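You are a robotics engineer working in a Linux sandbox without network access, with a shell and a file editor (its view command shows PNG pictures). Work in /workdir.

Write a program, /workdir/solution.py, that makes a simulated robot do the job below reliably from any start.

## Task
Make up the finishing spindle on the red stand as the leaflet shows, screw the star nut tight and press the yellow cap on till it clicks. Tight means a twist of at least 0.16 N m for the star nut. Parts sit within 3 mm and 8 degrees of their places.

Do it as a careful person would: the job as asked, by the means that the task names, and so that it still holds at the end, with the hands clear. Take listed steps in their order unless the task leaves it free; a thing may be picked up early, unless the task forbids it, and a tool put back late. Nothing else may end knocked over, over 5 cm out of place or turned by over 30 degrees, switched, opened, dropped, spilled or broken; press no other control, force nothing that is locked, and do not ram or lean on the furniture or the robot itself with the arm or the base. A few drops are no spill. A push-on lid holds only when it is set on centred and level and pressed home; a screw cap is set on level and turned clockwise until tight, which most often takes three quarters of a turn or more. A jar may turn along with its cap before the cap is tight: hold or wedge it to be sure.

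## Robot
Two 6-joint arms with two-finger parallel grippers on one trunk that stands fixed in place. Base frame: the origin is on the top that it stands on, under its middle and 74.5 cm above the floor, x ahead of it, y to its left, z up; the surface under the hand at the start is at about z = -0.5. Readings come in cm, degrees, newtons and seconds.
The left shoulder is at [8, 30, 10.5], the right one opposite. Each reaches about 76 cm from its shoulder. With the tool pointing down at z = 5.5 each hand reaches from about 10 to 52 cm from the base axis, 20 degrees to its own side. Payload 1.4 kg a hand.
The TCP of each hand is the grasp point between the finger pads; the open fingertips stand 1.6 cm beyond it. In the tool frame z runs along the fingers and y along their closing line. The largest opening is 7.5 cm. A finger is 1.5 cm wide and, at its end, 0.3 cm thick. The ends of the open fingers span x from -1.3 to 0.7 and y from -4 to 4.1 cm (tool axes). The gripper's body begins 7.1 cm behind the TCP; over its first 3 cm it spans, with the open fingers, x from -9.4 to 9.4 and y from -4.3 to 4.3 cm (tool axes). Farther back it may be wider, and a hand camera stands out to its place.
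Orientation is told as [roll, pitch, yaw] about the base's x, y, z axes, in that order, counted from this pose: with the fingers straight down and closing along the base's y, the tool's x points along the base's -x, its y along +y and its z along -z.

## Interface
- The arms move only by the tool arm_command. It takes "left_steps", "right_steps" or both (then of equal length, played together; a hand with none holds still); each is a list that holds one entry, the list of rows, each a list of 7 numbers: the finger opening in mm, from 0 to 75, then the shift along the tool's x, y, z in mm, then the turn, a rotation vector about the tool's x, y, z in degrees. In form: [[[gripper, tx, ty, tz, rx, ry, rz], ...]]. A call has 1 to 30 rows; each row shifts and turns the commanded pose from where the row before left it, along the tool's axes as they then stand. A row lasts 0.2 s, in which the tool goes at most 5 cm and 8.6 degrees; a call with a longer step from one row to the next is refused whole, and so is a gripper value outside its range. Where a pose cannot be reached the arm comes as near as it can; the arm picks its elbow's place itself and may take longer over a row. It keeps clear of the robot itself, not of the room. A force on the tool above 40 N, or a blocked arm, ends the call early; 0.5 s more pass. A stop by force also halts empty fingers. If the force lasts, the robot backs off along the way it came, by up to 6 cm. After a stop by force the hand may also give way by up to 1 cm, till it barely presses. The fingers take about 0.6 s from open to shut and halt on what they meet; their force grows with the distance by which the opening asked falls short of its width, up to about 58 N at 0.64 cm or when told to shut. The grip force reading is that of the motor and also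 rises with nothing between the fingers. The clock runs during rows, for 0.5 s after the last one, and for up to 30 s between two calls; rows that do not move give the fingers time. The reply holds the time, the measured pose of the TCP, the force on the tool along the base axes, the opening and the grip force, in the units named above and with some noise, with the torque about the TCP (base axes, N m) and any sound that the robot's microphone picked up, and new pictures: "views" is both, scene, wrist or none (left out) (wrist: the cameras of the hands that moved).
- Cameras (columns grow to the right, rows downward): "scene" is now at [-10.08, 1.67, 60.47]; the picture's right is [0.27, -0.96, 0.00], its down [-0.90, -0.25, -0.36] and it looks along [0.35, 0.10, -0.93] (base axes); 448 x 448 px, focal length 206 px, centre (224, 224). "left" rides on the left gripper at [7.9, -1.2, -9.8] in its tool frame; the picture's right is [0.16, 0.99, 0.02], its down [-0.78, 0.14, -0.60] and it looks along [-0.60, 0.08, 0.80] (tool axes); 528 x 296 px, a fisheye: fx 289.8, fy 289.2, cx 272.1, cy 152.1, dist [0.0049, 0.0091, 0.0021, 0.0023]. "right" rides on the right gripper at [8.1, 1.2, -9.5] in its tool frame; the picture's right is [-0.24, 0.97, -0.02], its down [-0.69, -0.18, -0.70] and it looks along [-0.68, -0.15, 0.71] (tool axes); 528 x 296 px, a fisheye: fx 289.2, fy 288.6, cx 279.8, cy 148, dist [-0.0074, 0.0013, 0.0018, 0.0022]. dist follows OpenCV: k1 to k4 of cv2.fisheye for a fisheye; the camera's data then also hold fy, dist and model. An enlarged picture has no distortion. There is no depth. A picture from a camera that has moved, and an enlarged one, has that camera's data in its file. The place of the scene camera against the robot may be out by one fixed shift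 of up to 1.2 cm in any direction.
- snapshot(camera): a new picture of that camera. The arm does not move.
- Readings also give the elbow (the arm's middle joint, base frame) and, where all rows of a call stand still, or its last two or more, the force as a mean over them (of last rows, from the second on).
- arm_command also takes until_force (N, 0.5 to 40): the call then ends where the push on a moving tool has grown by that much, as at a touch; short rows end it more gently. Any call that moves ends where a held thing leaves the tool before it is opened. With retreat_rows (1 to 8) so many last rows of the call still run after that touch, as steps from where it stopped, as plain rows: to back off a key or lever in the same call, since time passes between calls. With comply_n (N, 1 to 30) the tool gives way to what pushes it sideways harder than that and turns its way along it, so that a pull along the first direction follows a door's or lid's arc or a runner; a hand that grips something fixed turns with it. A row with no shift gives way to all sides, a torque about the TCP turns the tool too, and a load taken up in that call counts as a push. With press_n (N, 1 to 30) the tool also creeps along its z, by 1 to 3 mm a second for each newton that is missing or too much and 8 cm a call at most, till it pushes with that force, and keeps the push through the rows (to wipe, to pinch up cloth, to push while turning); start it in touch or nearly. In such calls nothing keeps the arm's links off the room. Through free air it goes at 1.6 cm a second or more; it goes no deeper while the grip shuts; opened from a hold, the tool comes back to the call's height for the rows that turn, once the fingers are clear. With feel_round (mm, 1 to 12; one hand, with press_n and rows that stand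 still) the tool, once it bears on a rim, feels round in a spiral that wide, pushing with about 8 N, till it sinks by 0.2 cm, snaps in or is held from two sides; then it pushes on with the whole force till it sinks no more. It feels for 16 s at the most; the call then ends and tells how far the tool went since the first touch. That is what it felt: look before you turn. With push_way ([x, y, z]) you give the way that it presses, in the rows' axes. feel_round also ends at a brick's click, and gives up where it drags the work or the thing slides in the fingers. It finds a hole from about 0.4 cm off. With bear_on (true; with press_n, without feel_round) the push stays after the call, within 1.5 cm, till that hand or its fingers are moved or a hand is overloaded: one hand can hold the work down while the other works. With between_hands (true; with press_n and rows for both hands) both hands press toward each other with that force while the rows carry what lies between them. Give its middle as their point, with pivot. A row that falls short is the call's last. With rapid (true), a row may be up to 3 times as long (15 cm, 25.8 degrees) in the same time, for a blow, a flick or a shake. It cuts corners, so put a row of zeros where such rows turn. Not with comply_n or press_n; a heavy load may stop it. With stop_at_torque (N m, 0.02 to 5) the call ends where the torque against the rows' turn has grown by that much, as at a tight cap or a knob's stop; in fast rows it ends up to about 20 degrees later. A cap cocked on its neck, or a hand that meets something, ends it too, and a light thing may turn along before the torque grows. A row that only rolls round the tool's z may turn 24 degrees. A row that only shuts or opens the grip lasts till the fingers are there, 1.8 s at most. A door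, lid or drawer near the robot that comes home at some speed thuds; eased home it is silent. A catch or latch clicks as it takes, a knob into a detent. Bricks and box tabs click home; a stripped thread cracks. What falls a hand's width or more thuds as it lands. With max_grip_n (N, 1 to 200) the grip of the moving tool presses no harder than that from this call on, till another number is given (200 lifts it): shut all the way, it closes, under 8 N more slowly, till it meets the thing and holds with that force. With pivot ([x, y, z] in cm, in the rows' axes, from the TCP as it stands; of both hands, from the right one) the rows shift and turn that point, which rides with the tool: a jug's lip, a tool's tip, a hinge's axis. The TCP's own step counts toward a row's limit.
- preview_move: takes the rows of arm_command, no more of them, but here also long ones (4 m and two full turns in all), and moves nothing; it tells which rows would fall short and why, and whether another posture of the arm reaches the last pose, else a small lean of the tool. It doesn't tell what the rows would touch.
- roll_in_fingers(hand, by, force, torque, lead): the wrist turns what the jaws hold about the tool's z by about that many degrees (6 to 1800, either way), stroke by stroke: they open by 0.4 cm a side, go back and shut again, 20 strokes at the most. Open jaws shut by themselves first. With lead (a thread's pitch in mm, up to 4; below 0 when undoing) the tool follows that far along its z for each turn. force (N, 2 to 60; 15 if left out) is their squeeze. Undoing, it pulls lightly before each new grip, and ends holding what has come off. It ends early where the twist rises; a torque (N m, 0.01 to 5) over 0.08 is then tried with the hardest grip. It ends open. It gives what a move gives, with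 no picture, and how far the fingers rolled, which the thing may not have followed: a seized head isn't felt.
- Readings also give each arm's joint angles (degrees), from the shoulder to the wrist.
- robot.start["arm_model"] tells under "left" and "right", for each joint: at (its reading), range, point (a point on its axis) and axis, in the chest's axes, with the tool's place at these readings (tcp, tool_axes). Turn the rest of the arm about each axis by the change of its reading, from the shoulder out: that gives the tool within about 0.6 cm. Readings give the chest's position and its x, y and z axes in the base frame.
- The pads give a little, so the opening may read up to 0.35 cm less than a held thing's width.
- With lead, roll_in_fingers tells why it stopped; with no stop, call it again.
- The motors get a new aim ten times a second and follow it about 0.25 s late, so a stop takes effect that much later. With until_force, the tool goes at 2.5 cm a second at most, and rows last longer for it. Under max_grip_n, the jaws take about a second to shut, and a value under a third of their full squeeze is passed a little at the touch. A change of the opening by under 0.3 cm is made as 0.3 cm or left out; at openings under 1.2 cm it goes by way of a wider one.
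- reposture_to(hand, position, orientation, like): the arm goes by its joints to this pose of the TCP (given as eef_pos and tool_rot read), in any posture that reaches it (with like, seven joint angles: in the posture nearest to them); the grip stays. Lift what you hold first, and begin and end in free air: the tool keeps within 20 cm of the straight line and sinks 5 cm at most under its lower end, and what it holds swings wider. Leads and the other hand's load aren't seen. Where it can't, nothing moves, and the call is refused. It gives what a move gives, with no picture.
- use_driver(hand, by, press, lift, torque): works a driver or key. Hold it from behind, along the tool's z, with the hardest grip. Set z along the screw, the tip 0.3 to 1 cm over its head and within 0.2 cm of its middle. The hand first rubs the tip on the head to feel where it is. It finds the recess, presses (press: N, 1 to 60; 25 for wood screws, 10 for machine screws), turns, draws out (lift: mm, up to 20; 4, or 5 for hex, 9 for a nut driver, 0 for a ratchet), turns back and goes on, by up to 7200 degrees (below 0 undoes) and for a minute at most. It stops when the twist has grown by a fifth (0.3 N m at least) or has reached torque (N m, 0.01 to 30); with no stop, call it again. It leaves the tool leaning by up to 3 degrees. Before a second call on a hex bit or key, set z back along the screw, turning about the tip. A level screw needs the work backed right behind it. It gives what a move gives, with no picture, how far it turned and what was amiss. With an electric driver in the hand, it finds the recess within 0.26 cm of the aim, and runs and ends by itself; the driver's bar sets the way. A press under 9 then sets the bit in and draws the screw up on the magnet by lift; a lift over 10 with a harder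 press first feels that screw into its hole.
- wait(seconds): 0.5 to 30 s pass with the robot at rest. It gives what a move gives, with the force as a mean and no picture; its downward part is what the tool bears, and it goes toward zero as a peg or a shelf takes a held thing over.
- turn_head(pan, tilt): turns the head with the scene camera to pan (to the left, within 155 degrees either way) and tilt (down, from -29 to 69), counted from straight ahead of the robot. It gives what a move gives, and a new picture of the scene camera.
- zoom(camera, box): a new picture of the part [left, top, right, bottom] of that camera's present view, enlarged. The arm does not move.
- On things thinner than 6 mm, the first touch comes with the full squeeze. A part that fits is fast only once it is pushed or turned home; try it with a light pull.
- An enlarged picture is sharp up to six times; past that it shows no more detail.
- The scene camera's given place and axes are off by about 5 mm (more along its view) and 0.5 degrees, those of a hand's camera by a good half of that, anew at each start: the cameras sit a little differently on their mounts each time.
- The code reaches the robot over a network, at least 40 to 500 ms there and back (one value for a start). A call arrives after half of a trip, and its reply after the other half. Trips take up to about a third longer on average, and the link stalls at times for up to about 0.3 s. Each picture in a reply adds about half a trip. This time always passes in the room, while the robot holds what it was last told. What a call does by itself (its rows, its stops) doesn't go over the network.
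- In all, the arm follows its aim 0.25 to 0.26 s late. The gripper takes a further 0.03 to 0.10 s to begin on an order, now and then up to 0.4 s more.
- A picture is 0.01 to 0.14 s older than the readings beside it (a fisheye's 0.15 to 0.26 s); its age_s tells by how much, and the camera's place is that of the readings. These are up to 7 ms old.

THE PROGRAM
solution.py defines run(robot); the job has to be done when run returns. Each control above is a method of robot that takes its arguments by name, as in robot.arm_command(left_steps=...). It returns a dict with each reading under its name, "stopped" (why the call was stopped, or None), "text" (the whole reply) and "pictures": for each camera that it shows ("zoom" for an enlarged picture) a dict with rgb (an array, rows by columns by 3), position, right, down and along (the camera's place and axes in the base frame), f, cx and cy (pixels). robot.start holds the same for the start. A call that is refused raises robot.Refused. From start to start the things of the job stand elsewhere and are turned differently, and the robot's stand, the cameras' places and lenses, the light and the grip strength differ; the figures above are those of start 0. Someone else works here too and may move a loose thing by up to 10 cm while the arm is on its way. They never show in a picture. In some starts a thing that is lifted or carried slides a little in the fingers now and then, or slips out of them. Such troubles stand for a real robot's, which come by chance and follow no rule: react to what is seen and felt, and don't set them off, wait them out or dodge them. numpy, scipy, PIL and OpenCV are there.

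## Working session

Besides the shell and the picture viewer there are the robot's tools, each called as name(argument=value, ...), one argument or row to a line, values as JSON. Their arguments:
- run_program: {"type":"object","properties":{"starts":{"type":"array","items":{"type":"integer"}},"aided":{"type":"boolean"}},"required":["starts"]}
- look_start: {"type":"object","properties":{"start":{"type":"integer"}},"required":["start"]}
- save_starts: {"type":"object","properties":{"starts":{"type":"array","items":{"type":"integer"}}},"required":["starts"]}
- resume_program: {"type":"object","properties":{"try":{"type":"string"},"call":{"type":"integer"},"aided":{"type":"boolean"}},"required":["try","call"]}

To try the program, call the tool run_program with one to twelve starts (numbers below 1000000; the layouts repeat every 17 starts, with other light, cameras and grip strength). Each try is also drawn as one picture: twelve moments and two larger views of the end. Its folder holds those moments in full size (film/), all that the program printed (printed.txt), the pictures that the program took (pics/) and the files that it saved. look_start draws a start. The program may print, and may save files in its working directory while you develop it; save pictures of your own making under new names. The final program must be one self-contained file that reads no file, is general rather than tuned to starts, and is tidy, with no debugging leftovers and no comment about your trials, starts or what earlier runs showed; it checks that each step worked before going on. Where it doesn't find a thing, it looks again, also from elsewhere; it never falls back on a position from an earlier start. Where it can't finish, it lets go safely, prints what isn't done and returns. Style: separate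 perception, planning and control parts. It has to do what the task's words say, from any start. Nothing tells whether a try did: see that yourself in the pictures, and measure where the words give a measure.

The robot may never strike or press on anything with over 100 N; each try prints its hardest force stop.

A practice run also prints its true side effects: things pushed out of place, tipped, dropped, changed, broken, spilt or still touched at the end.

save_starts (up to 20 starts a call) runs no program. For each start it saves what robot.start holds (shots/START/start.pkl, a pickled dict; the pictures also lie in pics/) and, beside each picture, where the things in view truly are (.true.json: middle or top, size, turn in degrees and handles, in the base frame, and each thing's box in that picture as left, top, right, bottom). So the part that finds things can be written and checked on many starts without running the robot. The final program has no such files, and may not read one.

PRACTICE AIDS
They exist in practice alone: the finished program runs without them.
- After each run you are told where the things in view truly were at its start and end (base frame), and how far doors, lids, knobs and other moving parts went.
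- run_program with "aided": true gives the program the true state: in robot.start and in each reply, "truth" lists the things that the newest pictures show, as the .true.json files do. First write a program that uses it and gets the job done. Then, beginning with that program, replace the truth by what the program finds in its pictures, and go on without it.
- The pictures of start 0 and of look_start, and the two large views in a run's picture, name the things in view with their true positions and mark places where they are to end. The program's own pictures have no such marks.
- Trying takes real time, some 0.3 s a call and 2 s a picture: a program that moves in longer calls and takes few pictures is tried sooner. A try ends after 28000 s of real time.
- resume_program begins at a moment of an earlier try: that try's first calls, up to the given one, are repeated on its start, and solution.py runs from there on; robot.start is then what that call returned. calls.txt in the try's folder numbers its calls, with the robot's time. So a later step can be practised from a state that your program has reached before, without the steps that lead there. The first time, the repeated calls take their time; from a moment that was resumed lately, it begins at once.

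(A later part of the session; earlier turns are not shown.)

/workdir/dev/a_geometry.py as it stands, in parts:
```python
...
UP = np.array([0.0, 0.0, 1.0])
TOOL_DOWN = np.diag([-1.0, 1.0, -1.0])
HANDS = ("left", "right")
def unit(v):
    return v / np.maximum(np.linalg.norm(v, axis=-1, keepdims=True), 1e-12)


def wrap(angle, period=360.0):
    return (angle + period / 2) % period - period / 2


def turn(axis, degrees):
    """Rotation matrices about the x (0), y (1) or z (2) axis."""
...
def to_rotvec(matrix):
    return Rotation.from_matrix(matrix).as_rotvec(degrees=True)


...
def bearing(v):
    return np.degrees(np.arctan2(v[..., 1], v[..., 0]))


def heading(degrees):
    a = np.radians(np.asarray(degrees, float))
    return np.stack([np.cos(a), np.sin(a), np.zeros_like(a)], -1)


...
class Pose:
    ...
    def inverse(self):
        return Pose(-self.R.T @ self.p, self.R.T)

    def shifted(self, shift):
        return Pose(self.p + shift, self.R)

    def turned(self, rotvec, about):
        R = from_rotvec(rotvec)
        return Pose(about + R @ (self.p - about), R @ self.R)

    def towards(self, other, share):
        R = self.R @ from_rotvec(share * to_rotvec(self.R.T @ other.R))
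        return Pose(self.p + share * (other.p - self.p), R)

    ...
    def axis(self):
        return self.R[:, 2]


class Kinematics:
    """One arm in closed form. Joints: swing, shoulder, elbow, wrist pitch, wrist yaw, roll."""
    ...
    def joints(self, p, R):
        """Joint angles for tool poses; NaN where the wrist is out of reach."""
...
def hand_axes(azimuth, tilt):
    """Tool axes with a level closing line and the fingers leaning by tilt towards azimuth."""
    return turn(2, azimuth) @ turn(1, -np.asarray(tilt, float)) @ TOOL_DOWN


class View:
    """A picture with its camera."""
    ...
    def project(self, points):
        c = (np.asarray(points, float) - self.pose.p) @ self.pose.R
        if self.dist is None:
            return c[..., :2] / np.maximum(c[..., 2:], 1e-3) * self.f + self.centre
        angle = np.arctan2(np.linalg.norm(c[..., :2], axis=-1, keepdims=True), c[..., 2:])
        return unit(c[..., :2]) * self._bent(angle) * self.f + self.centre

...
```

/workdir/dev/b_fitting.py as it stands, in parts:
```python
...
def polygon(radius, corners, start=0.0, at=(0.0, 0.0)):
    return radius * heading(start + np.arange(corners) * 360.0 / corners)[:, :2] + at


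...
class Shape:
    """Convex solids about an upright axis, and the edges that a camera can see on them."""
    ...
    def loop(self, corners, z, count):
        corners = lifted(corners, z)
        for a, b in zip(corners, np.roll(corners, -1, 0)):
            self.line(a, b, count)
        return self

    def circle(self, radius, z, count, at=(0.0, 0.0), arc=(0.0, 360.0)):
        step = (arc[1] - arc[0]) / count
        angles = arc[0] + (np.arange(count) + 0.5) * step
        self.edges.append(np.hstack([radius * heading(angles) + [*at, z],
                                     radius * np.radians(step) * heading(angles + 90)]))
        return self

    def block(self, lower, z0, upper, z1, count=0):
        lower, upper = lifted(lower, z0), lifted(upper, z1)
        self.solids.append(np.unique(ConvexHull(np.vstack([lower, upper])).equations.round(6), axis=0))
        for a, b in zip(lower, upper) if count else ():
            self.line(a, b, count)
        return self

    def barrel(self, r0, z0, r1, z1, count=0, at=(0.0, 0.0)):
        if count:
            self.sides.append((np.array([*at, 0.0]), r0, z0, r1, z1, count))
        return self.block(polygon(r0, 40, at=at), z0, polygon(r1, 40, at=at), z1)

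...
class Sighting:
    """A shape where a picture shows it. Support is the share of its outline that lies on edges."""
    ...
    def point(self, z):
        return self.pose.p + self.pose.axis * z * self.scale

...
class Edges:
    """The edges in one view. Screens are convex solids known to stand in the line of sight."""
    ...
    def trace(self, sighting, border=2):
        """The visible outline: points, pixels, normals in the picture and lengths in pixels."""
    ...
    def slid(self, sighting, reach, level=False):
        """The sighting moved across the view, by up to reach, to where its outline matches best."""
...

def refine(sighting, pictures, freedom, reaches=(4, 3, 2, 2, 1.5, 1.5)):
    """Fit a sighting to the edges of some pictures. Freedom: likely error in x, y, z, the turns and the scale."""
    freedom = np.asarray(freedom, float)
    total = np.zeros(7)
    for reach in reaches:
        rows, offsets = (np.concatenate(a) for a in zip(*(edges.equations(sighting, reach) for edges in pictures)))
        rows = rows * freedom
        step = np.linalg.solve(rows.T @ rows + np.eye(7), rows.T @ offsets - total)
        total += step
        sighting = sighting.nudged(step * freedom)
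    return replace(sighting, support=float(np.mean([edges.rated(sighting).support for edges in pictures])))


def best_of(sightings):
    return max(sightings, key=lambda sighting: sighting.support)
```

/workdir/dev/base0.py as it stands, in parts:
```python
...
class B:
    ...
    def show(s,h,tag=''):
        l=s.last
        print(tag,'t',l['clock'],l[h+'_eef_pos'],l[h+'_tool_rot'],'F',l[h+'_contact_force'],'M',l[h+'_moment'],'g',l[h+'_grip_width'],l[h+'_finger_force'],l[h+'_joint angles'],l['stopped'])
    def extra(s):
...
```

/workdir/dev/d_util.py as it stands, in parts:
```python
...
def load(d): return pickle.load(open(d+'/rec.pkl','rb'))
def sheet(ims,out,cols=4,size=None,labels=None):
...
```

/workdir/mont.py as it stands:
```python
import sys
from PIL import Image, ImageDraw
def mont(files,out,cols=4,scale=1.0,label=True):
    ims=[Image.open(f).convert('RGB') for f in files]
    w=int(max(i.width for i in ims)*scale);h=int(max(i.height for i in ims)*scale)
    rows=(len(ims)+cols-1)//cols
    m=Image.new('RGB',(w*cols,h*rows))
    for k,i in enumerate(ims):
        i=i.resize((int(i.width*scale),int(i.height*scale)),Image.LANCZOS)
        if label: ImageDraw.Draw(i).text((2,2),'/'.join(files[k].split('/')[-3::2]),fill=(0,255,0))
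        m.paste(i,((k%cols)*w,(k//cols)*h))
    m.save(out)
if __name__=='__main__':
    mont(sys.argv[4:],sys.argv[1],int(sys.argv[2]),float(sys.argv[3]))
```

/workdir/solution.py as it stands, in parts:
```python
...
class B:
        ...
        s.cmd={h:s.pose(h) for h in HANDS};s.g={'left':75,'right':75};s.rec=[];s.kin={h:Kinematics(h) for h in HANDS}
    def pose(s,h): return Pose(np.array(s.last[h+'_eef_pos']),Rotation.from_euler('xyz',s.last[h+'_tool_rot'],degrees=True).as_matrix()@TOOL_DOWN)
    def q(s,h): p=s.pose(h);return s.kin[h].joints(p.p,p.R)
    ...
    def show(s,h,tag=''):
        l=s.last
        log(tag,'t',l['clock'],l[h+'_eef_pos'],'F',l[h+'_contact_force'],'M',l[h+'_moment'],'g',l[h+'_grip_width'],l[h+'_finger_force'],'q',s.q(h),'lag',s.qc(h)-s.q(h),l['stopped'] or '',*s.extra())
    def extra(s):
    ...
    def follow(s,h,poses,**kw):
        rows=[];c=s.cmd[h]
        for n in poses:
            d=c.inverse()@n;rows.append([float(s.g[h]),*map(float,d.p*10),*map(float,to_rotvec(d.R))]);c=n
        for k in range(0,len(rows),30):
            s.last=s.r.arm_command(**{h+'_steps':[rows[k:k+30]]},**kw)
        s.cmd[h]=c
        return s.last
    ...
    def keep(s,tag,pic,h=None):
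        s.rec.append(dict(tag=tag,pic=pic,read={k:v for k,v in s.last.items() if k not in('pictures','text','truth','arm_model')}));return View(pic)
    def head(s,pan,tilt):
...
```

View /workdir/runs/010_start6/film.png

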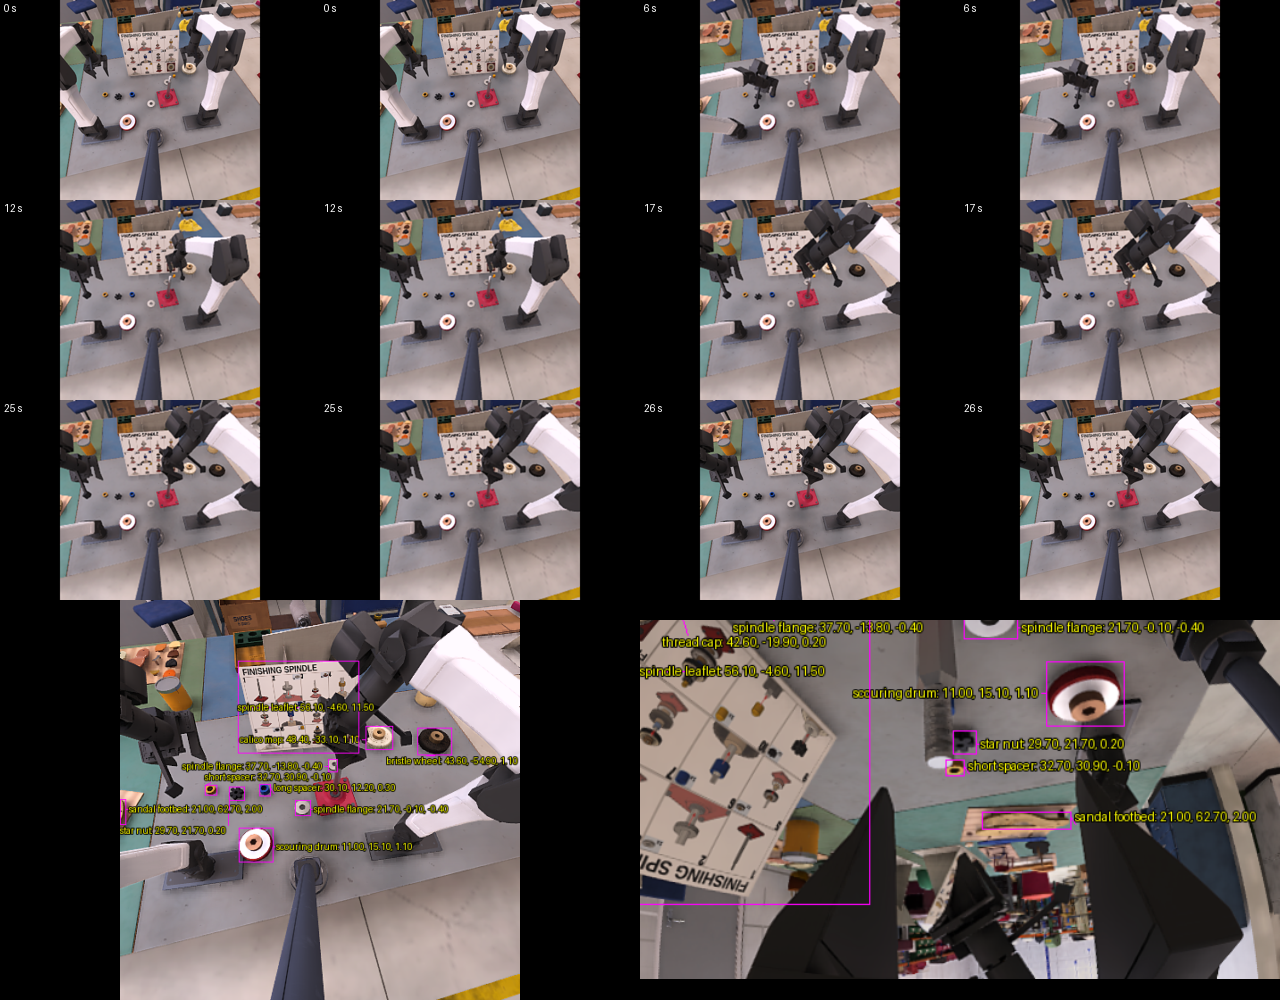

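```bash
cd /workdir/dev && cat > c_shapes.py <<'E'


def ring_shape(radius, height):
    shape = Shape().barrel(radius, 0, radius, height, 4)
    return shape.circle(radius, 0, 48).circle(radius, height, 48).circle(1.0, height, 28)


def wheel_shape(radius, thickness, face):
    shape = Shape().barrel(radius, 0, radius, thickness - 0.15, 4).barrel(2.39, thickness, 2.39, 3.8, 4)
    shape.circle(radius, 0.15, 64).circle(radius, thickness - 0.15, 64).circle(face, thickness, 64)
    return shape.circle(2.39, thickness, 48).circle(2.39, 3.8, 48).loop(polygon(1.005, 6), 3.8, 5)


def nut_shape():
    shape = Shape().barrel(1.3, 0, 1.3, 2.0).circle(0.6, 2.0, 20)
    for angle in range(0, 360, 60):
        at, arc = 1.72 * heading(angle)[:2], (angle - 105, angle + 105)
        shape.barrel(0.635, 0.7, 0.635, 2.0, 4, at).circle(0.635, 2.0, 10, at, arc).circle(0.635, 0.7, 10, at, arc)
    return shape


def cap_shape():
    shape = Shape().barrel(1.1, 0, 1.1, 1.6, 8).barrel(1.1, 1.6, 0.7, 2.0)
    return shape.circle(1.1, 0, 32).circle(1.1, 1.6, 32).circle(0.7, 2.0, 24)


def add_thread(shape, tip, foot):
    shape.barrel(0.59, foot, 0.59, tip - 0.2, int(6 * (tip - foot))).barrel(0.59, tip - 0.2, 0.5, tip)
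    return shape.circle(0.59, tip - 0.2, 24).circle(0.5, tip, 32)


def add_shaft(shape, tip, foot):
    wide, narrow = polygon(0.985, 6), polygon(0.64, 6)
    shape.block(wide, foot, wide, tip - 3.93, 24).loop(wide, tip - 3.93, 5)
    shape.block(wide, tip - 3.93, narrow, tip - 3.44, 4).circle(0.59, tip - 3.44, 24)
    return add_thread(shape, tip, tip - 3.44)


def stand_shape():
    foot, top = polygon(6.5 * 2 ** 0.5, 4, 45), polygon(6.1 * 2 ** 0.5, 4, 45)
    shape = Shape().block(foot, 0, foot, 0.55).block(foot, 0.55, top, 1.0)
    shape.loop(foot, 0.3, 16).loop(foot, 0.55, 16).loop(top, 1.0, 16)
    for at in polygon(5 * 2 ** 0.5, 4, 45):
        bolt = polygon(0.7, 6, 30, at)
        shape.block(bolt, 1.0, bolt, 1.45).loop(bolt, 1.0, 2).loop(bolt, 1.45, 2)
    shape.barrel(4.0, 1.0, 2.6, 2.2).circle(4.0, 1.0, 32).circle(2.6, 2.2, 32)
    shape.barrel(1.8, 2.2, 1.8, COLLAR).circle(1.8, 2.2, 32).circle(1.8, COLLAR, 32)
    return add_shaft(shape, TIP, COLLAR)


@dataclass(frozen=True, eq=False)
class Kind:
    """A kind of part at nominal size. Its origin is the middle of its underside."""

    name: str
    shape: Shape
    radius: float
    height: float
    grip_radius: float
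    six_sided: bool = False


COLLAR, TIP = 2.6, 22.75
FLANGE = Kind("flange", ring_shape(2.59, 0.8), 2.6, 0.8, 2.6)
SHORT_SPACER = Kind("short spacer", ring_shape(1.69, 1.4), 1.7, 1.4, 1.7)
LONG_SPACER = Kind("long spacer", ring_shape(1.69, 2.2), 1.7, 2.2, 1.7)
DRUM = Kind("scouring drum", wheel_shape(4.97, 2.2, 4.58), 5.0, 3.8, 2.4, True)
BRISTLE = Kind("bristle wheel", wheel_shape(5.95, 2.1, 5.6), 6.0, 3.8, 2.4, True)
MOP = Kind("calico mop", wheel_shape(5.57, 2.2, 5.27), 5.6, 3.8, 2.4, True)
NUT = Kind("star nut", nut_shape(), 2.4, 2.0, 2.1, True)
CAP = Kind("thread cap", cap_shape(), 1.1, 2.0, 1.1)
STAND = stand_shape()
E
python - <<'E'
from d_util import *
D=load('/workdir/runs/010_start6')
print([r['tag'] for r in D['rec']])
D2=load('/workdir/runs/011_start15')
ims=[r['pic']['rgb'] for r in D['rec'] if not r['tag'].startswith(('full','start','head','tip','zoom'))][:4]+[r['pic']['rgb'] for r in D2['rec'] if 'fingers' in r['tag']][1:4]+[r['pic']['rgb'] for r in D2['rec'] if 'fingers' in r['tag']][6:7]
ims=[(255*(i/255.)**.6).astype(np.uint8) for i in ims]
sheet(ims,'a.png',4,440)
E
```

```text
['start', 'full short spacer', 'short spacer', 'full star nut', 'star nut', 'full long spacer', 'long spacer', 'full calico mop', 'calico mop', 'full thread cap', 'thread cap', 'full tip', 'wtip', 'stip', 'full tip', 'wtip', 'stip', 'full tip', 'wtip', 'stip', 'full tip', 'wtip', 'stip']
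```

View /workdir/pics/a.png

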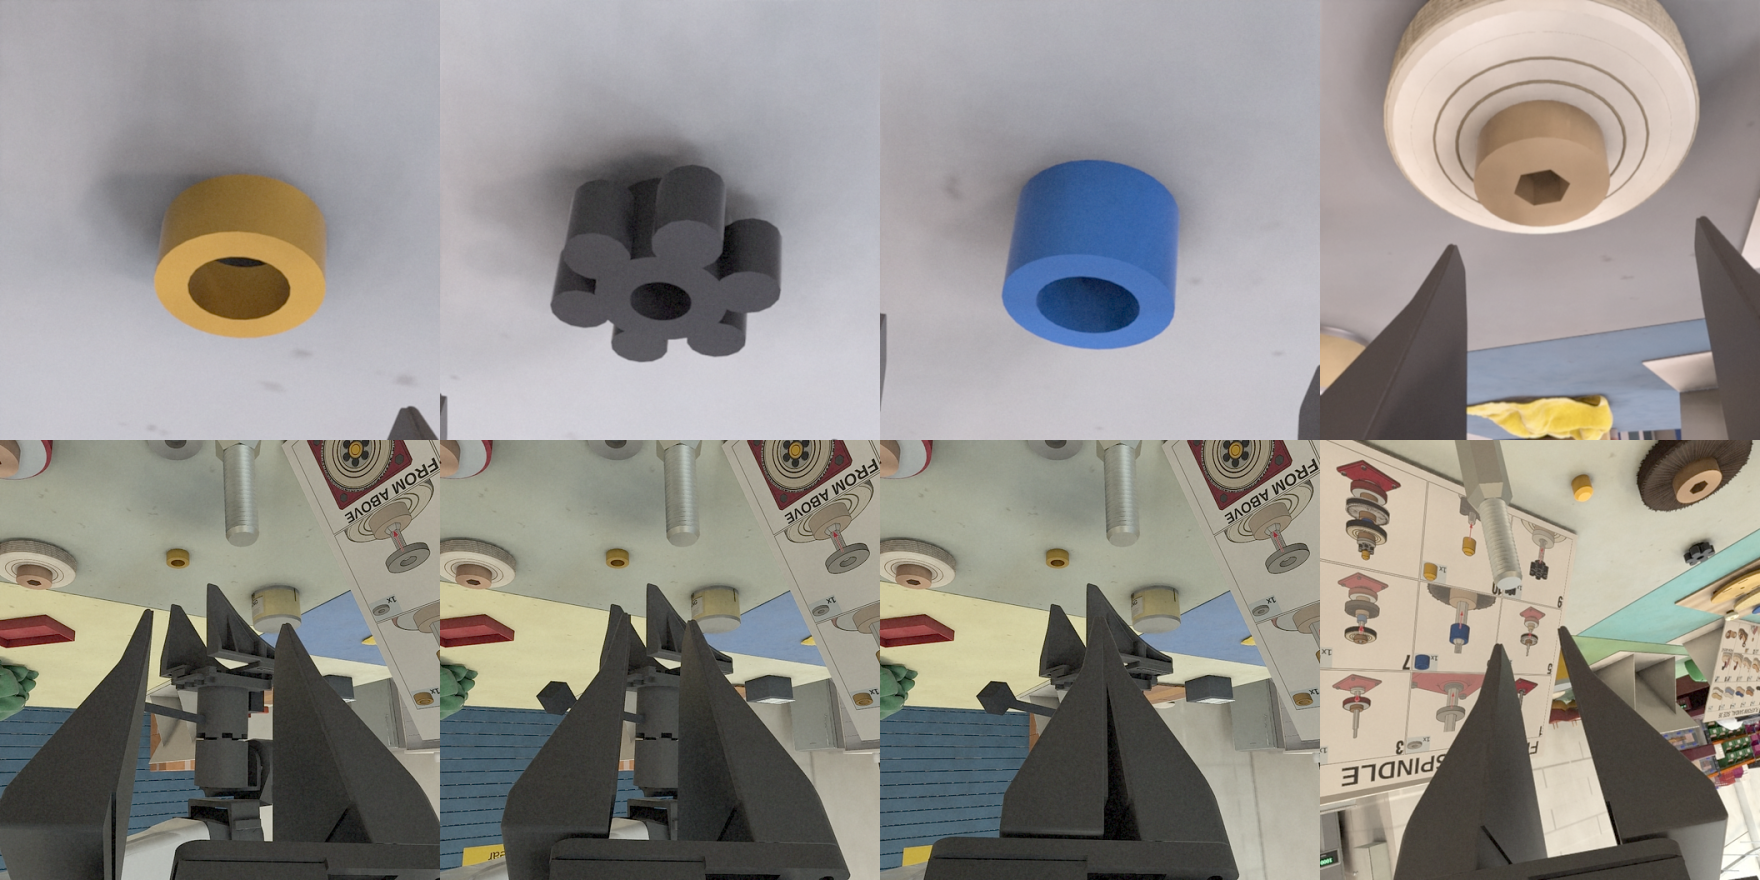

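```bash
cd /workdir/dev && cat > x_arm.py <<'E'

import pickle, time, os
np.set_printoptions(precision=2,suppress=True,linewidth=200)
def log(*a):
    with open('log.txt','a') as f: print(*a,file=f)
class Link:
    def __init__(s,robot): s.robot=robot;s.readings=robot.start;s.rec=[]
    def call(s,c,**k):
        r=getattr(s.robot,c)(**k)
        if 'left_eef_pos' in r: s.readings=r
        return r
class Arm:
    BAND=np.array([0.6,1.0,1.2,1.4,1.05,0.85]);KP=np.radians([80,80,80,10,10,10])
    def __init__(s,link,h,pic):
        s.link=link;s.h=h;s.kin=Kinematics(h);s.lens=View(pic);s.cam=s.pose.inverse()@s.lens.pose;s.g=75.
        s.order=s.q;s.aim=s.q;s.lead=np.zeros(6)
    def rd(s,k): return np.array(s.link.readings[s.h+'_'+k])
    @property
    def pose(s): return Pose(s.rd('eef_pos'),Rotation.from_euler('xyz',s.rd('tool_rot'),degrees=True).as_matrix()@TOOL_DOWN)
    @property
    def q(s): p=s.pose;return s.kin.joints(p.p,p.R)
    def show(s,tag=''):
        l=s.link.readings
        log(tag,'t',l['clock'],s.rd('eef_pos'),'F',s.rd('contact_force'),'M',s.rd('moment'),'g',s.rd('grip_width'),s.rd('finger_force'),'err',s.pose.p-s.kin.pose(s.aim).p,'lag',s.order-s.q,l['stopped'] or '',*[x for x in l['text'].split('\n') if not x.startswith(('left_','right_','clock','chest','head','left joints','right joints'))])
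    def sync(s,q=None):
        q=s.q if q is None else q;T=s.kin.pose(q)
        s.link.call('reposture_to',hand=s.h,position=T.p.tolist(),orientation=Rotation.from_matrix(T.R@TOOL_DOWN).as_euler('xyz',degrees=True).tolist(),like=s.rd('joint angles').tolist())
        s.order=q;s.aim=s.q;s.lead=q-s.aim
    def torque(s,q,F,M=np.zeros(3)):
        T=s.kin.pose(q);o=[]
        for e in np.eye(6):
            N=s.kin.pose(q+e*.01);o.append(((N.p-T.p)/100@F+np.radians(to_rotvec(N.R@T.R.T))@M)/np.radians(.01))
        return np.array(o)
    def send(s,orders,**kw):
        rows=[];c=s.kin.pose(s.order)
        for q in orders:
            q=np.clip(q,s.kin.low,s.kin.high);n=s.kin.pose(q);d=c.inverse()@n
            k=int(max(np.linalg.norm(d.p)/4.8,np.linalg.norm(to_rotvec(d.R))/8.3))+1;c0=c
            for i in range(k):
                m=c0.towards(n,(i+1)/k);d=c.inverse()@m;rows.append([float(s.g),*map(float,d.p*10),*map(float,to_rotvec(d.R))]);c=m
            s.order=q
        for k in range(0,len(rows),30):
            r=s.link.call('arm_command',**{s.h+'_steps':[rows[k:k+30]]},**kw)
            if r['stopped']: break
        return r
    def run(s,path,F=None,**kw):
        orders=[];assert np.isfinite(path).all()
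        for q in path:
            s.lead=np.clip(s.lead+(q-s.aim)*8,-s.BAND,s.BAND);s.aim=q
            orders.append(q+s.lead+(0 if F is None else s.torque(q,np.array(F,float))/s.KP))
        return s.send(orders,**kw)
    def line(s,T,v=2.,w=5.,**kw):
        c=s.kin.pose(s.aim);n=int(max(np.linalg.norm(T.p-c.p)/v,np.linalg.norm(to_rotvec(c.R.T@T.R))/w))+1
        return s.run([s.kin.joints(p.p,p.R) for p in (c.towards(T,(i+1)/n) for i in range(n))],**kw)
    def swing(s,T):
        q=s.kin.joints(T.p,T.R);n=int(np.abs(q-s.aim).max()/4)+1
        return s.run([s.aim+(q-s.aim)*(i+1)/n for i in range(n)])
    def settle(s,n=3,tol=.1):
        for i in range(n):
            e=s.aim-s.q
            if np.linalg.norm(s.pose.p-s.kin.pose(s.aim).p)<tol and abs(e).max()<.5:break
            lag=s.order-s.q
            s.lead=np.where(abs(e)<.07,s.lead,np.where(lag*np.sign(e)>.5*s.BAND,lag,.85*s.BAND*np.sign(e)))
            s.send([s.aim+s.lead]);s.show('  settle')
    def grip(s,g,**kw): s.g=g;return s.send([s.order],**kw)
    def zoom(s,P,size,tag=''):
        v=s.lens;v.pose=s.pose@s.cam
        c=v.project(P);a=int(min(max(size/2*v.f[0]/np.linalg.norm(P-v.pose.p),40),147));u,w=np.clip(c,a,v.size-1-a).astype(int).tolist()
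        pic=s.link.call('zoom',camera=s.h,box=[u-a,w-a,u+a,w+a])['pictures']['zoom']
        s.link.rec.append(dict(tag=tag,h=s.h,pic=pic,read={k:v for k,v in s.link.readings.items() if k not in('pictures','text','truth','arm_model')}));return View(pic)
def sight(view,guess,reach,tag=''):
    e2,e=Edges(view,blur=2.2),Edges(view,blur=1.2);p=guess.pose.p;ray=unit(p-view.pose.p);side=unit(np.cross(ray,UP))
    c=sorted([e2.slid(replace(guess,pose=guess.pose.turned(ray*a+side*b,p).shifted(ray*k)),reach) for k in (-1,0,1) for a in (-4,0,4) for b in (-4,0,4)],key=lambda s:-s.support)
    s=best_of([refine(refine(x,[e2],[1,1,1,4,4,4,0],(10,8,6,5)),[e],[1,1,1,4,4,4,0]) for x in c[:4]])
    im=view.rgb.copy()
    for u,v in e.trace(s)[1]: cv2.circle(im,(int(u+.5),int(v+.5)),1,(0,255,0),-1)
    sight.n+=1;cv2.imwrite('s%02d.png'%sight.n,im[...,::-1])
    log('   sight',sight.n,tag,s.pose.p,np.degrees(s.pose.axis[:2]),round(s.pose.yaw,1),'sup',round(s.support,2))
    return s
sight.n=0
TOP=add_shaft(Shape(),0,-12)
def truth(link,name,near):
    r=link.call('snapshot',camera='scene');ts=[t for t in r['truth'] if name in t['name']]
    if not ts:
        for h in HANDS: ts+=[t for t in link.call('snapshot',camera=h)['truth'] if name in t['name']]
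    return min(ts,key=lambda t:np.linalg.norm(np.array(t['centre'][:2])-near[:2])) if ts else None
def upright(pose,yaw):
    z=pose.axis;x=unit(np.cross(np.cross(z,heading(yaw)),z));return Pose(pose.p,np.column_stack([x,np.cross(z,x),z]))
def pick(a,kind,p,yaw,az,tilt,gz,sc,force=20):
    P=Pose(p,turn(2,yaw));G=Pose(np.array([0,0,gz]),hand_axes(0,tilt))
    a.g=min(75,kind.grip_radius*20+22)
    a.swing((upright(P,az)@G).shifted(16*UP));a.line((upright(P,az)@G).shifted(5*UP));a.show('hover')
    s=sight(a.zoom(P.p+UP*kind.height/2,2*kind.radius+4,'hover '+kind.name),Sighting(kind.shape,P,sc),2.5,'hover')
    a.line((upright(s.pose,az)@G).shifted(1.5*UP),v=1);a.show('near')
    s=sight(a.zoom(s.point(kind.height/2),2*kind.radius+2,'near '+kind.name),s,1,'near')
    a.line(upright(s.pose,az)@G,v=.6);a.show('down');a.settle()
    a.grip(0,max_grip_n=force);a.show('shut')
    I=a.pose.inverse()@s.pose
    a.line(a.kin.pose(a.aim).shifted(6*UP),v=1.5);a.show('lift')
    s=sight(a.zoom((a.pose@I)([0,0,kind.height/2]),2*kind.radius+2,'held '+kind.name),replace(s,pose=a.pose@I),1,'held')
    J=a.pose.inverse()@s.pose;log('in hand before',I.p,I.axis,'after',J.p,J.axis,'turn',to_rotvec(I.R.T@J.R))
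    return J
def high(a,p,z=29,tilt=42):
    az=bearing(p-a.kin.base);r=np.clip(np.hypot(*(p-a.kin.base)[:2]),22,42)
    return Pose(a.kin.base+heading(az)*r+z*UP,hand_axes(az,tilt))
E
cat > x1.py <<'E'
def run(robot):
    link=Link(robot);A={h:Arm(link,h,robot.start['pictures'][h]) for h in HANDS};a=A['right'];sc=.99
    log(os.getcwd(),os.path.exists('/workdir/dev/x1.py'))
    try:
        a.sync();a.swing(high(a,a.pose.p,22,30));a.show('up')
        tip=np.array([23.2,-10.6,21.8])
        p=np.array([37.7,-13.8,-.8]);az=bearing(p-a.kin.base)
        I=pick(a,FLANGE,p,az,az,33,1.15,sc);log(truth(link,'flange',a.pose.p))
        a.swing(high(a,p));az=bearing(tip-a.kin.base)
        a.swing(Pose(tip+4*UP,turn(2,az))@I.inverse());a.show('over')
        t=sight(a.zoom(tip-2*UP,9,'tip'),Sighting(TOP,Pose(tip,turn(2,0)),sc),2,'tip')
        for hgt in (2,):
            a.line(upright(t.pose,az).shifted(hgt*t.pose.axis)@I.inverse(),v=1);a.show('over');a.settle()
            t=sight(a.zoom(t.point(-1),9,'tip'),t,1,'tip')
        s=sight(a.zoom((a.pose@I).p,7,'held flange'),Sighting(FLANGE.shape,a.pose@I,sc),1,'held');I=a.pose.inverse()@s.pose;log(I.p,I.axis)
        log(truth(link,'flange',a.pose.p))
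        for hgt in (-1,-3,-5,-7,-8.5):
            a.line(upright(t.pose,az).shifted(hgt*t.pose.axis)@I.inverse(),v=.7,views='wrist');a.show('z %g'%hgt);log(truth(link,'flange',a.pose.p))
        a.grip(66);a.show('open');log(truth(link,'flange',a.pose.p))
        a.line(a.kin.pose(a.aim).shifted(12*t.pose.axis));a.show('out');log(truth(link,'flange',a.pose.p))
    finally: pickle.dump(dict(rec=link.rec),open('rec.pkl','wb'))
E
cat a_geometry.py b_fitting.py c_shapes.py x_arm.py x1.py > ../solution.py
```

```text
(no output)
```

run_program(
  starts=[6],
  aided=true,
)

```text
start 6: the program ran to its end; ended at 39 s after 39 calls; force stops 0; side effects: none; picture: runs/012_start6/film.png
truly, at the start (base frame, cm): spindle flange middle [21.7, -0.1, -0.4], turned 127.0 degrees; scouring drum middle [11.0, 15.1, 1.1], turned -63.0 degrees; short spacer middle [32.7, 30.9, -0.1], turned -92.0 degrees; bristle wheel middle [43.6, -54.9, 1.1], turned 56.0 degrees; long spacer middle [30.1, 12.2, 0.3], turned 30.0 degrees; calico mop middle [48.4, -33.1, 1.1], turned 177.0 degrees; spindle flange middle [37.7, -13.8, -0.4], turned 129.0 degrees; star nut middle [29.7, 21.7, 0.2], turned 102.0 degrees; thread cap middle [42.6, -19.9, 0.2], turned -67.0 degrees; spindle leaflet middle [56.1, -4.6, 11.5], turned -91.0 degrees; sandal footbed middle [21.0, 62.7, 2.0], turned -16.0 degrees; burnishing wax tin middle [68.2, -61.1, 2.0], turned -153.0 degrees; sole cement tin middle [79.3, 48.4, 4.6], turned 80.0 degrees
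truly, at the end (base frame, cm): spindle flange middle [21.7, -0.1, -0.4], turned 127.0 degrees; scouring drum middle [11.0, 15.1, 1.1], turned -63.0 degrees; short spacer middle [32.7, 30.9, -0.1], turned -92.0 degrees; bristle wheel middle [43.6, -54.9, 1.1], turned 56.0 degrees; long spacer middle [30.1, 12.2, 0.3], turned 30.0 degrees; calico mop middle [48.4, -33.1, 1.1], turned 177.0 degrees; spindle flange middle [24.5, -11.5, 2.6], turned 158.0 degrees; star nut middle [29.7, 21.7, 0.2], turned 102.0 degrees; thread cap middle [42.6, -19.9, 0.2], turned -67.0 degrees; spindle leaflet middle [56.1, -4.6, 11.5], turned -91.0 degrees; sandal footbed middle [21.0, 62.7, 2.0], turned -16.0 degrees; sole cement tin middle [79.3, 48.4, 4.6], turned 80.0 degrees
```

```bash
cd /workdir/runs/012_start6 && cat log.txt && python /workdir/mont.py /workdir/pics/a.png 3 0.9 s0*.png; ls pics
```

```text
/workdir/runs/012_start6 True
up t 2.8 [ 39.8  -29.16  21.96] F [ 6.3 -0.3  6. ] M [0.12 0.2  0.  ] g 7.5 0.0 err [-0.17  0.07 -0.04] lag [ 0.53 -1.    1.24 -1.84  1.16 -0.36] 
hover t 6.7 [ 37.13 -14.02   4.89] F [0.5 0.1 4.5] M [ 0.01  0.19 -0.04] g 7.5 0.1 err [-0.57 -0.22 -0.46] lag [ 0.36  0.84  0.82 -2.37  0.69 -0.65] 
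   sight 1 hover [ 37.81 -12.71   0.03] [-2.59 -1.99] 27.0 sup 0.87
near t 8.4 [ 37.4  -12.94   2.37] F [ 1.3 -1.5  3.4] M [-0.03  0.15  0.1 ] g 7.5 0.0 err [-0.36 -0.19 -0.31] lag [ 0.56  0.71  1.32 -2.54  0.96  0.84] 
   sight 2 near [ 37.63 -12.75   0.06] [-2.51 -1.93] 25.1 sup 0.84
down t 10.0 [ 37.38 -12.84   1.41] F [-1.6 -2.2 10.1] M [-0.12  0.12  0.07] g 7.5 0.0 err [-0.2  -0.05  0.2 ] lag [ 0.45  1.33  1.69 -2.84  0.9   0.76] 
  settle t 10.9 [ 37.44 -12.99   1.4 ] F [-2.4  0.  12.1] M [-0.35  0.15 -0.22] g 7.5 0.0 err [-0.14 -0.2   0.19] lag [-0.28  1.69  2.12 -4.24 -0.74 -0.66] 
  settle t 11.7 [ 37.34 -12.85   1.4 ] F [-2.5 -3.5 16.8] M [-0.11  0.34  0.02] g 7.5 0.1 err [-0.24 -0.06  0.19] lag [ 0.32  2.26  2.18 -5.19  0.72 -0.68] 
  settle t 12.6 [ 37.45 -12.99   1.38] F [-6.1 -1.  18.3] M [-0.37  0.25 -0.23] g 7.5 0.0 err [-0.13 -0.2   0.17] lag [-0.27  2.8   2.1  -5.93 -0.75 -0.65] 
shut t 15.1 [ 38.59 -12.44   1.45] F [-3.1  1.2  8. ] M [-0.21  0.11 -0.12] g 4.86 19.5 err [1.01 0.35 0.24] lag [-0.31  1.96  1.54 -1.33 -0.99 -0.54] 
lift t 16.7 [ 37.52 -13.09   6.79] F [-0.1  0.1 -7. ] M [ 0.   -0.18 -0.09] g 4.86 19.6 err [-0.06 -0.3  -0.42] lag [-0.16 -1.32 -1.62  1.51 -0.86 -0.41] 
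   sight 3 held [ 36.28 -13.41   5.17] [1.19 0.31] 26.7 sup 0.84
in hand before [1.65 0.14 0.45] [-0.59 -0.   -0.81] after [1.96 0.26 0.59] [-0.6  0.  -0.8] turn [-0.27  0.71  1.51]
{'name': 'spindle flange', 'centre': [36.5, -14.0, 4.8], 'size': [5.2, 4.9, 0.8], 'yaw': 133.0, 'tilt': 4, 'foot_top_z': [4.2, 5.3]}
over t 22.4 [23.97 -9.98 27.15] F [3.4 2.  5.3] M [ 0.12 -0.14 -0.11] g 4.86 20.0 err [-0.23 -0.12 -0.3 ] lag [ 0.52 -1.23  1.1   0.62 -0.87 -0.87] 
   sight 4 tip [ 23.94 -10.73  22.89] [ 0.07 -1.34] 8.5 sup 0.73
over t 23.9 [ 24.7  -10.42  26.06] F [1.2 5.4 5.6] M [-0.15  0.07 -0.13] g 4.86 19.8 err [-0.24 -0.34 -0.5 ] lag [-0.56 -1.02  0.64 -2.27 -1.31 -1.13] 
  settle t 24.7 [ 24.98 -10.04  26.33] F [-1.   2.3 -4.4] M [-0.16  0.07 -0.14] g 4.86 19.4 err [ 0.04  0.04 -0.23] lag [-0.51 -1.11 -1.41 -2.04 -1.15 -1.08] 
  settle t 25.6 [ 24.8  -10.09  26.38] F [ 0.8 -0.1 -6.1] M [ 0.2  -0.04  0.01] g 4.86 19.9 err [-0.14 -0.01 -0.18] lag [ 0.2  -1.23 -1.5   0.85  0.76 -0.91] 
  settle t 26.4 [ 24.82 -10.22  26.5 ] F [-1.3  1.1 -6.6] M [-0.11 -0.05  0.02] g 4.86 19.3 err [-0.12 -0.14 -0.06] lag [-0.43 -1.06 -1.62 -1.51 -0.78  0.84] 
   sight 5 tip [ 24.28 -10.83  23.  ] [-0.17 -1.25] 7.5 sup 0.69
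   sight 6 held [ 23.94 -10.77  24.93] [ 0.02 -1.63] 48.5 sup 0.87
[1.75 0.27 0.65] [-0.59  0.   -0.81]
{'name': 'spindle flange', 'centre': [24.3, -11.4, 24.4], 'size': [5.2, 4.9, 0.8], 'yaw': 155.0, 'tilt': 2, 'foot_top_z': [23.9, 24.9]}
z -1 t 29.1 [ 24.96 -10.5   23.08] F [3.5 4.3 4.7] M [-0.09  0.15 -0.09] g 4.86 20.0 err [-0.2  -0.25 -0.49] lag [-0.5  -1.28  0.83 -2.2  -0.63 -0.97] 
{'name': 'spindle flange', 'centre': [24.6, -11.7, 21.2], 'size': [5.2, 4.9, 0.8], 'yaw': 155.0, 'tilt': 3, 'foot_top_z': [20.6, 21.7]}
z -3 t 30.6 [ 24.85 -10.49  21.06] F [3.4 3.6 4. ] M [-0.12  0.11 -0.07] g 4.86 19.7 err [-0.32 -0.29 -0.51] lag [-0.01 -1.1   0.68 -2.23 -0.21 -0.42] 
{'name': 'spindle flange', 'centre': [24.6, -11.7, 19.1], 'size': [5.2, 4.9, 0.8], 'yaw': 155.0, 'tilt': 3, 'foot_top_z': [18.6, 19.7]}
z -5 t 32.1 [ 24.89 -10.3   19.18] F [4.3 2.5 4.6] M [-0.1   0.1  -0.01] g 4.86 19.9 err [-0.28 -0.14 -0.39] lag [ 0.33 -1.11  0.81 -1.94 -0.03 -0.09] 
{'name': 'spindle flange', 'centre': [24.6, -11.6, 17.2], 'size': [5.2, 4.9, 0.8], 'yaw': 155.0, 'tilt': 2, 'foot_top_z': [16.7, 17.7]}
z -7 t 33.6 [ 24.87 -10.29  17.1 ] F [5.2 2.9 4.2] M [-0.09  0.13  0.1 ] g 4.86 19.5 err [-0.31 -0.17 -0.47] lag [ 0.36 -1.21  0.77 -2.    0.32  0.39] 
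{'name': 'spindle flange', 'centre': [24.6, -11.6, 15.1], 'size': [5.2, 4.9, 0.8], 'yaw': 155.0, 'tilt': 2, 'foot_top_z': [14.6, 15.6]}
z -8.5 t 35.2 [ 24.88 -10.24  16.02] F [3.8 2.3 5.8] M [-0.08  0.1   0.09] g 4.86 20.0 err [-0.3  -0.16 -0.05] lag [ 0.37 -0.76  1.17 -2.16  0.62  0.67] 
{'name': 'spindle flange', 'centre': [24.6, -11.6, 14.0], 'size': [5.2, 4.9, 0.8], 'yaw': 155.0, 'tilt': 1, 'foot_top_z': [13.5, 14.5]}
open t 36.5 [ 24.96 -10.17  16.07] F [4.3 1.6 5.4] M [-0.07  0.02  0.05] g 6.55 0.0 err [-0.22 -0.09 -0.  ] lag [ 0.41 -0.64  1.05 -1.74  0.66  0.68]  heard: thud
{'name': 'spindle flange', 'centre': [24.5, -11.5, 2.6], 'size': [5.2, 4.9, 0.8], 'yaw': 158.0, 'tilt': 0, 'foot_top_z': [2.2, 3.0]}
out t 38.6 [25.53 -9.98 28.25] F [-3.6 -1.9 -6.4] M [ 0.13 -0.09 -0.05] g 6.55 0.0 err [0.38 0.37 0.18] lag [-0.49  0.78 -1.12  2.59 -0.9  -0.9 ] 
{'name': 'spindle flange', 'centre': [24.5, -11.5, 2.6], 'size': [5.2, 4.9, 0.8], 'yaw': 158.0, 'tilt': 0, 'foot_top_z': [2.2, 3.0]}
000_left.json
000_left.png
000_right.json
000_right.png
000_scene.json
000_scene.png
006_zoom.json
006_zoom.png
008_zoom.json
008_zoom.png
016_zoom.json
016_zoom.png
017_scene.json
017_scene.png
021_zoom.json
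021_zoom.png
026_zoom.json
026_zoom.png
027_zoom.json
027_zoom.png
028_scene.json
028_scene.png
029_right.json
029_right.png
030_scene.json
030_scene.png
031_right.json
031_right.png
032_scene.json
032_scene.png
033_right.json
033_right.png
034_scene.json
034_scene.png
035_right.json
035_right.png
036_scene.json
036_scene.png
037_right.json
037_right.png
038_scene.json
038_scene.png
040_scene.json
040_scene.png
042_scene.json
042_scene.png
```

View /workdir/pics/a.png

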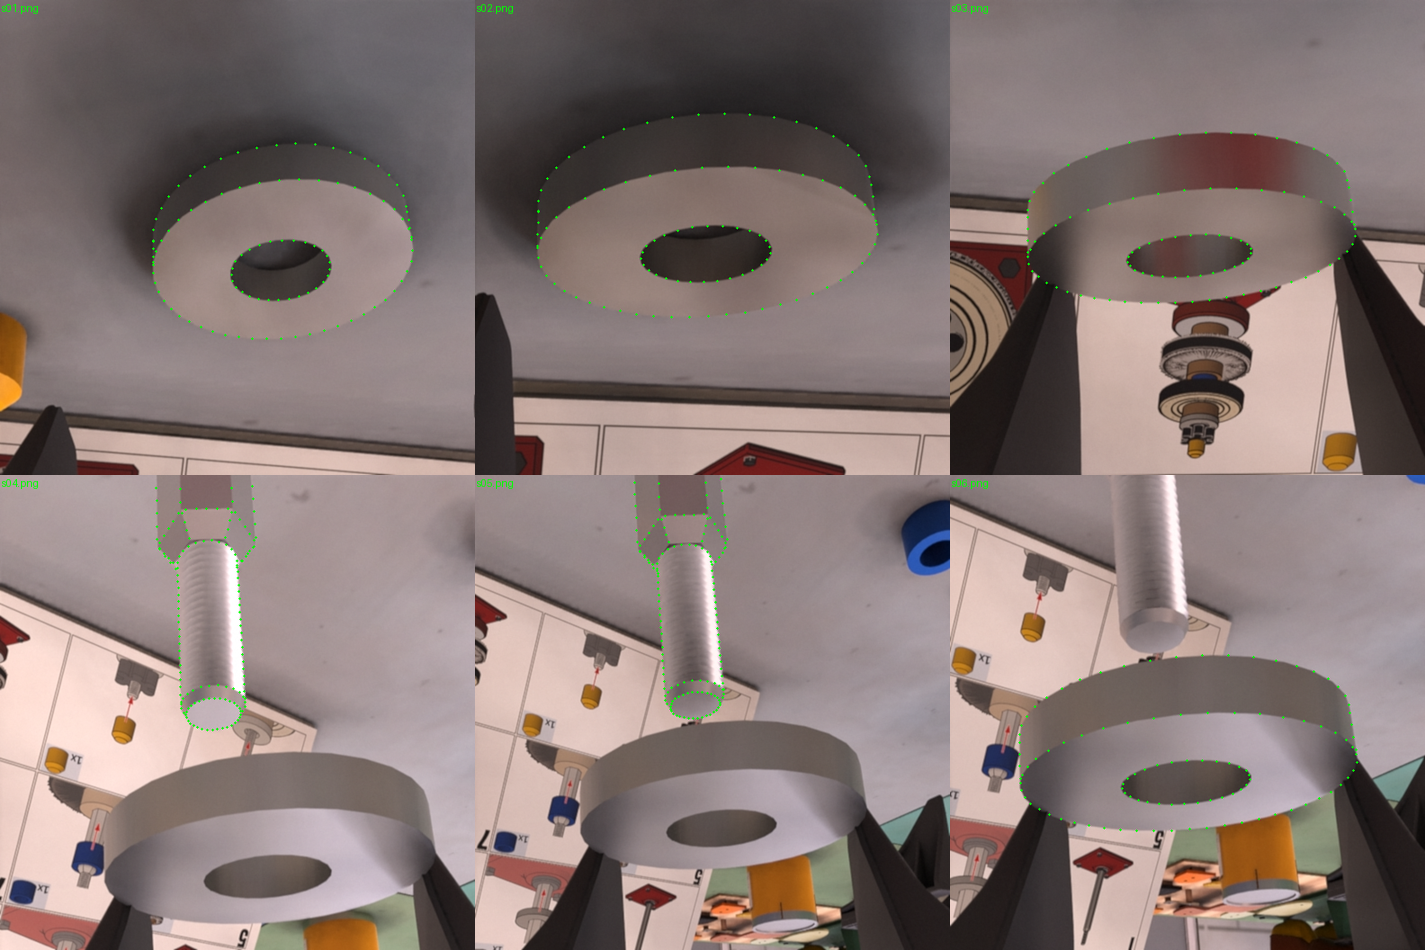

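```bash
cd /workdir/dev && python - <<'E'
s=open('x_arm.py').read()
s=s.replace("s.order=s.q;s.aim=s.q;s.lead=np.zeros(6)","s.order=s.q;s.aim=s.q;s.side=np.zeros(6);s.lags=np.array([-s.BAND,s.BAND])*.85")
s=s.replace("s.order=q;s.aim=s.q;s.lead=q-s.aim","s.order=q;s.aim=s.q;s.side=np.clip((q-s.aim)/s.BAND,-.9,.9)")
s=s.replace("""    def run(s,path,F=None,**kw):""","""    @property
    def lead(s): return s.lags[0]+(s.lags[1]-s.lags[0])*(s.side+1)/2
    def learn(s):
        for i,d in enumerate((-1,1)): s.lags[i]=np.where(s.side==d,s.order-s.q,s.lags[i])
    def run(s,path,F=None,free=True,**kw):""")
s=s.replace("s.lead=np.clip(s.lead+(q-s.aim)*8,-s.BAND,s.BAND);s.aim=q","s.side=np.clip(s.side+(q-s.aim)*12,-1,1);s.aim=q")
s=s.replace("        return s.send(orders,**kw)\n","        r=s.send(orders,**kw)\n        if free:s.learn()\n        return r\n")
s=s.replace("""            lag=s.order-s.q
            s.lead=np.where(abs(e)<.07,s.lead,np.where(lag*np.sign(e)>.5*s.BAND,lag,.85*s.BAND*np.sign(e)))
            s.send([s.aim+s.lead]);s.show('  settle')""","""            s.side=np.where(abs(e)<[.07,.07,.07,.15,.15,.3],s.side,np.sign(e))
            s.send([s.aim+s.lead]);s.learn();s.show('  settle')""")
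s=s.replace("'lag',s.order-s.q,","'lag',s.order-s.q,''.join('-0+'[int(x)+1] for x in s.side),")
s=s.replace("a.line(upright(s.pose,az)@G,v=.6);a.show('down');a.settle()","a.line((upright(s.pose,az)@G).shifted(.7*UP),v=.6);a.show('low');a.settle(2);a.line(upright(s.pose,az)@G,v=.6,free=False);a.show('down')")
s+='''
def state(A,name): pickle.dump({h:{k:v for k,v in a.__dict__.items() if k in('order','aim','side','lags','g')} for h,a in A.items()},open(name+'.pkl','wb'))
def tr(link,kind,p):
    t=truth(link,kind.name,p);log('      T',*([t['centre'],t['yaw'],t['tilt'],t['foot_top_z']] if t else []))
def align(a,kind,I,tip,sc,top=TOP,yaw=None):
    az=bearing(tip-a.kin.base);T=a.pose;rel=(T@I).yaw-bearing(T.R[:,2])
    a.swing(high(a,T.p,30.5,46));a.swing(high(a,tip,30.5,46))
    if kind.radius>4:
        ts=[]
        for d in (8,-8):
            a.line(Pose(tip+2.5*UP+d*heading(az+90),turn(2,az+rel))@I.inverse());a.show('side')
            ts.append(sight(a.zoom(tip-3*UP,11,'tip'),Sighting(top,Pose(tip,turn(2,7)),sc),2,'tip'))
        t=replace(ts[0],pose=ts[0].pose.towards(ts[1].pose,.5));yaw=az+rel+wrap(t.pose.yaw-az-rel,60)
        a.line(upright(t.pose,yaw).shifted(2*t.pose.axis)@I.inverse());a.show('over')
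    else:
        yaw=az+rel if yaw is None else az+rel+yaw
        a.line(Pose(tip+3*UP,turn(2,yaw))@I.inverse());a.show('over')
        t=sight(a.zoom(tip-2*UP,9,'tip'),Sighting(top,Pose(tip,turn(2,7)),sc),2,'tip')
        a.line(upright(t.pose,yaw).shifted(2*t.pose.axis)@I.inverse(),v=1);a.show('over')
        t=sight(a.zoom(t.point(-1),9,'tip'),t,1,'tip')
    s=sight(a.zoom((a.pose@I)([0,0,kind.height/2]),min(2*kind.radius+2,8),'held '+kind.name),Sighting(kind.shape,a.pose@I,sc),1,'held');I=a.pose.inverse()@(s.pose if kind.six_sided else upright(s.pose,(a.pose@I).yaw));log(I.p,I.axis)
    at=lambda hgt,dy=0:upright(t.pose,yaw+dy).shifted(hgt*t.pose.axis)@I.inverse()
    a.line(at(.8),v=.7);a.show('low');a.settle()
    return at
def thread(a,kind,at,hs,dy=0):
    for hgt in hs:
        a.line(at(hgt,dy),v=.7,free=False);a.show('z %g'%hgt);tr(a.link,kind,a.pose.p)
    a.zoom(a.pose.p,12,'on '+kind.name)
    a.grip(min(75,kind.grip_radius*20+14));a.show('open');tr(a.link,kind,a.pose.p)
    a.line(at(2,dy));a.show('out');a.zoom(at(-6).p,16,'after '+kind.name);a.swing(high(a,a.pose.p,30,46))
'''
open('x_arm.py','w').write(s)
E
cat > x1.py <<'E'
def run(robot):
    link=Link(robot);A={h:Arm(link,h,robot.start['pictures'][h]) for h in HANDS};sc=.99
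    try:
        for a in A.values(): a.sync();a.swing(high(a,a.pose.p,26,38))
        tip=np.array([24.3,-11.,22.6])
        for h,kind,p,yaw,tilt,gz,hs,dy in [('right',FLANGE,[37.7,-13.8],0,36,1.35,(-8,),0),('right',DRUM,[11,15.1],-33,40,3.6,(-2,-3.5,-5,-6),0),
            ('left',SHORT_SPACER,[32.7,30.9],0,38,1.5,(-2,-5,-8),0),('right',BRISTLE,[43.6,-54.9],86,40,3.6,(-2,-3.5,-5,-6,-8),8),
            ('left',LONG_SPACER,[30.1,12.2],0,39,1.8,(-2,-5,-7.5),0),('right',MOP,[48.4,-33.1],207,40,3.6,(-2,-3.5,-5,-6,-7.5),-4),('right',FLANGE,[21.7,-.1],0,36,1.35,(-2,-3.8),0)]:
            a=A[h];p=np.array(p+[-.8]);az=bearing(p-a.kin.base);log('=====',kind.name)
            a.swing(high(a,p,30,46))
            I=pick(a,kind,p,yaw,az,tilt,gz,sc,30)
            at=align(a,kind,I,tip,sc);thread(a,kind,at,hs,dy)
            a.swing(high(a,a.kin.base+[25,0,0],30,46))
        state(A,'end')
    finally: pickle.dump(dict(rec=link.rec),open('rec.pkl','wb'))
E
cat a_geometry.py b_fitting.py c_shapes.py x_arm.py x1.py > ../solution.py
```

```text
(no output)
```

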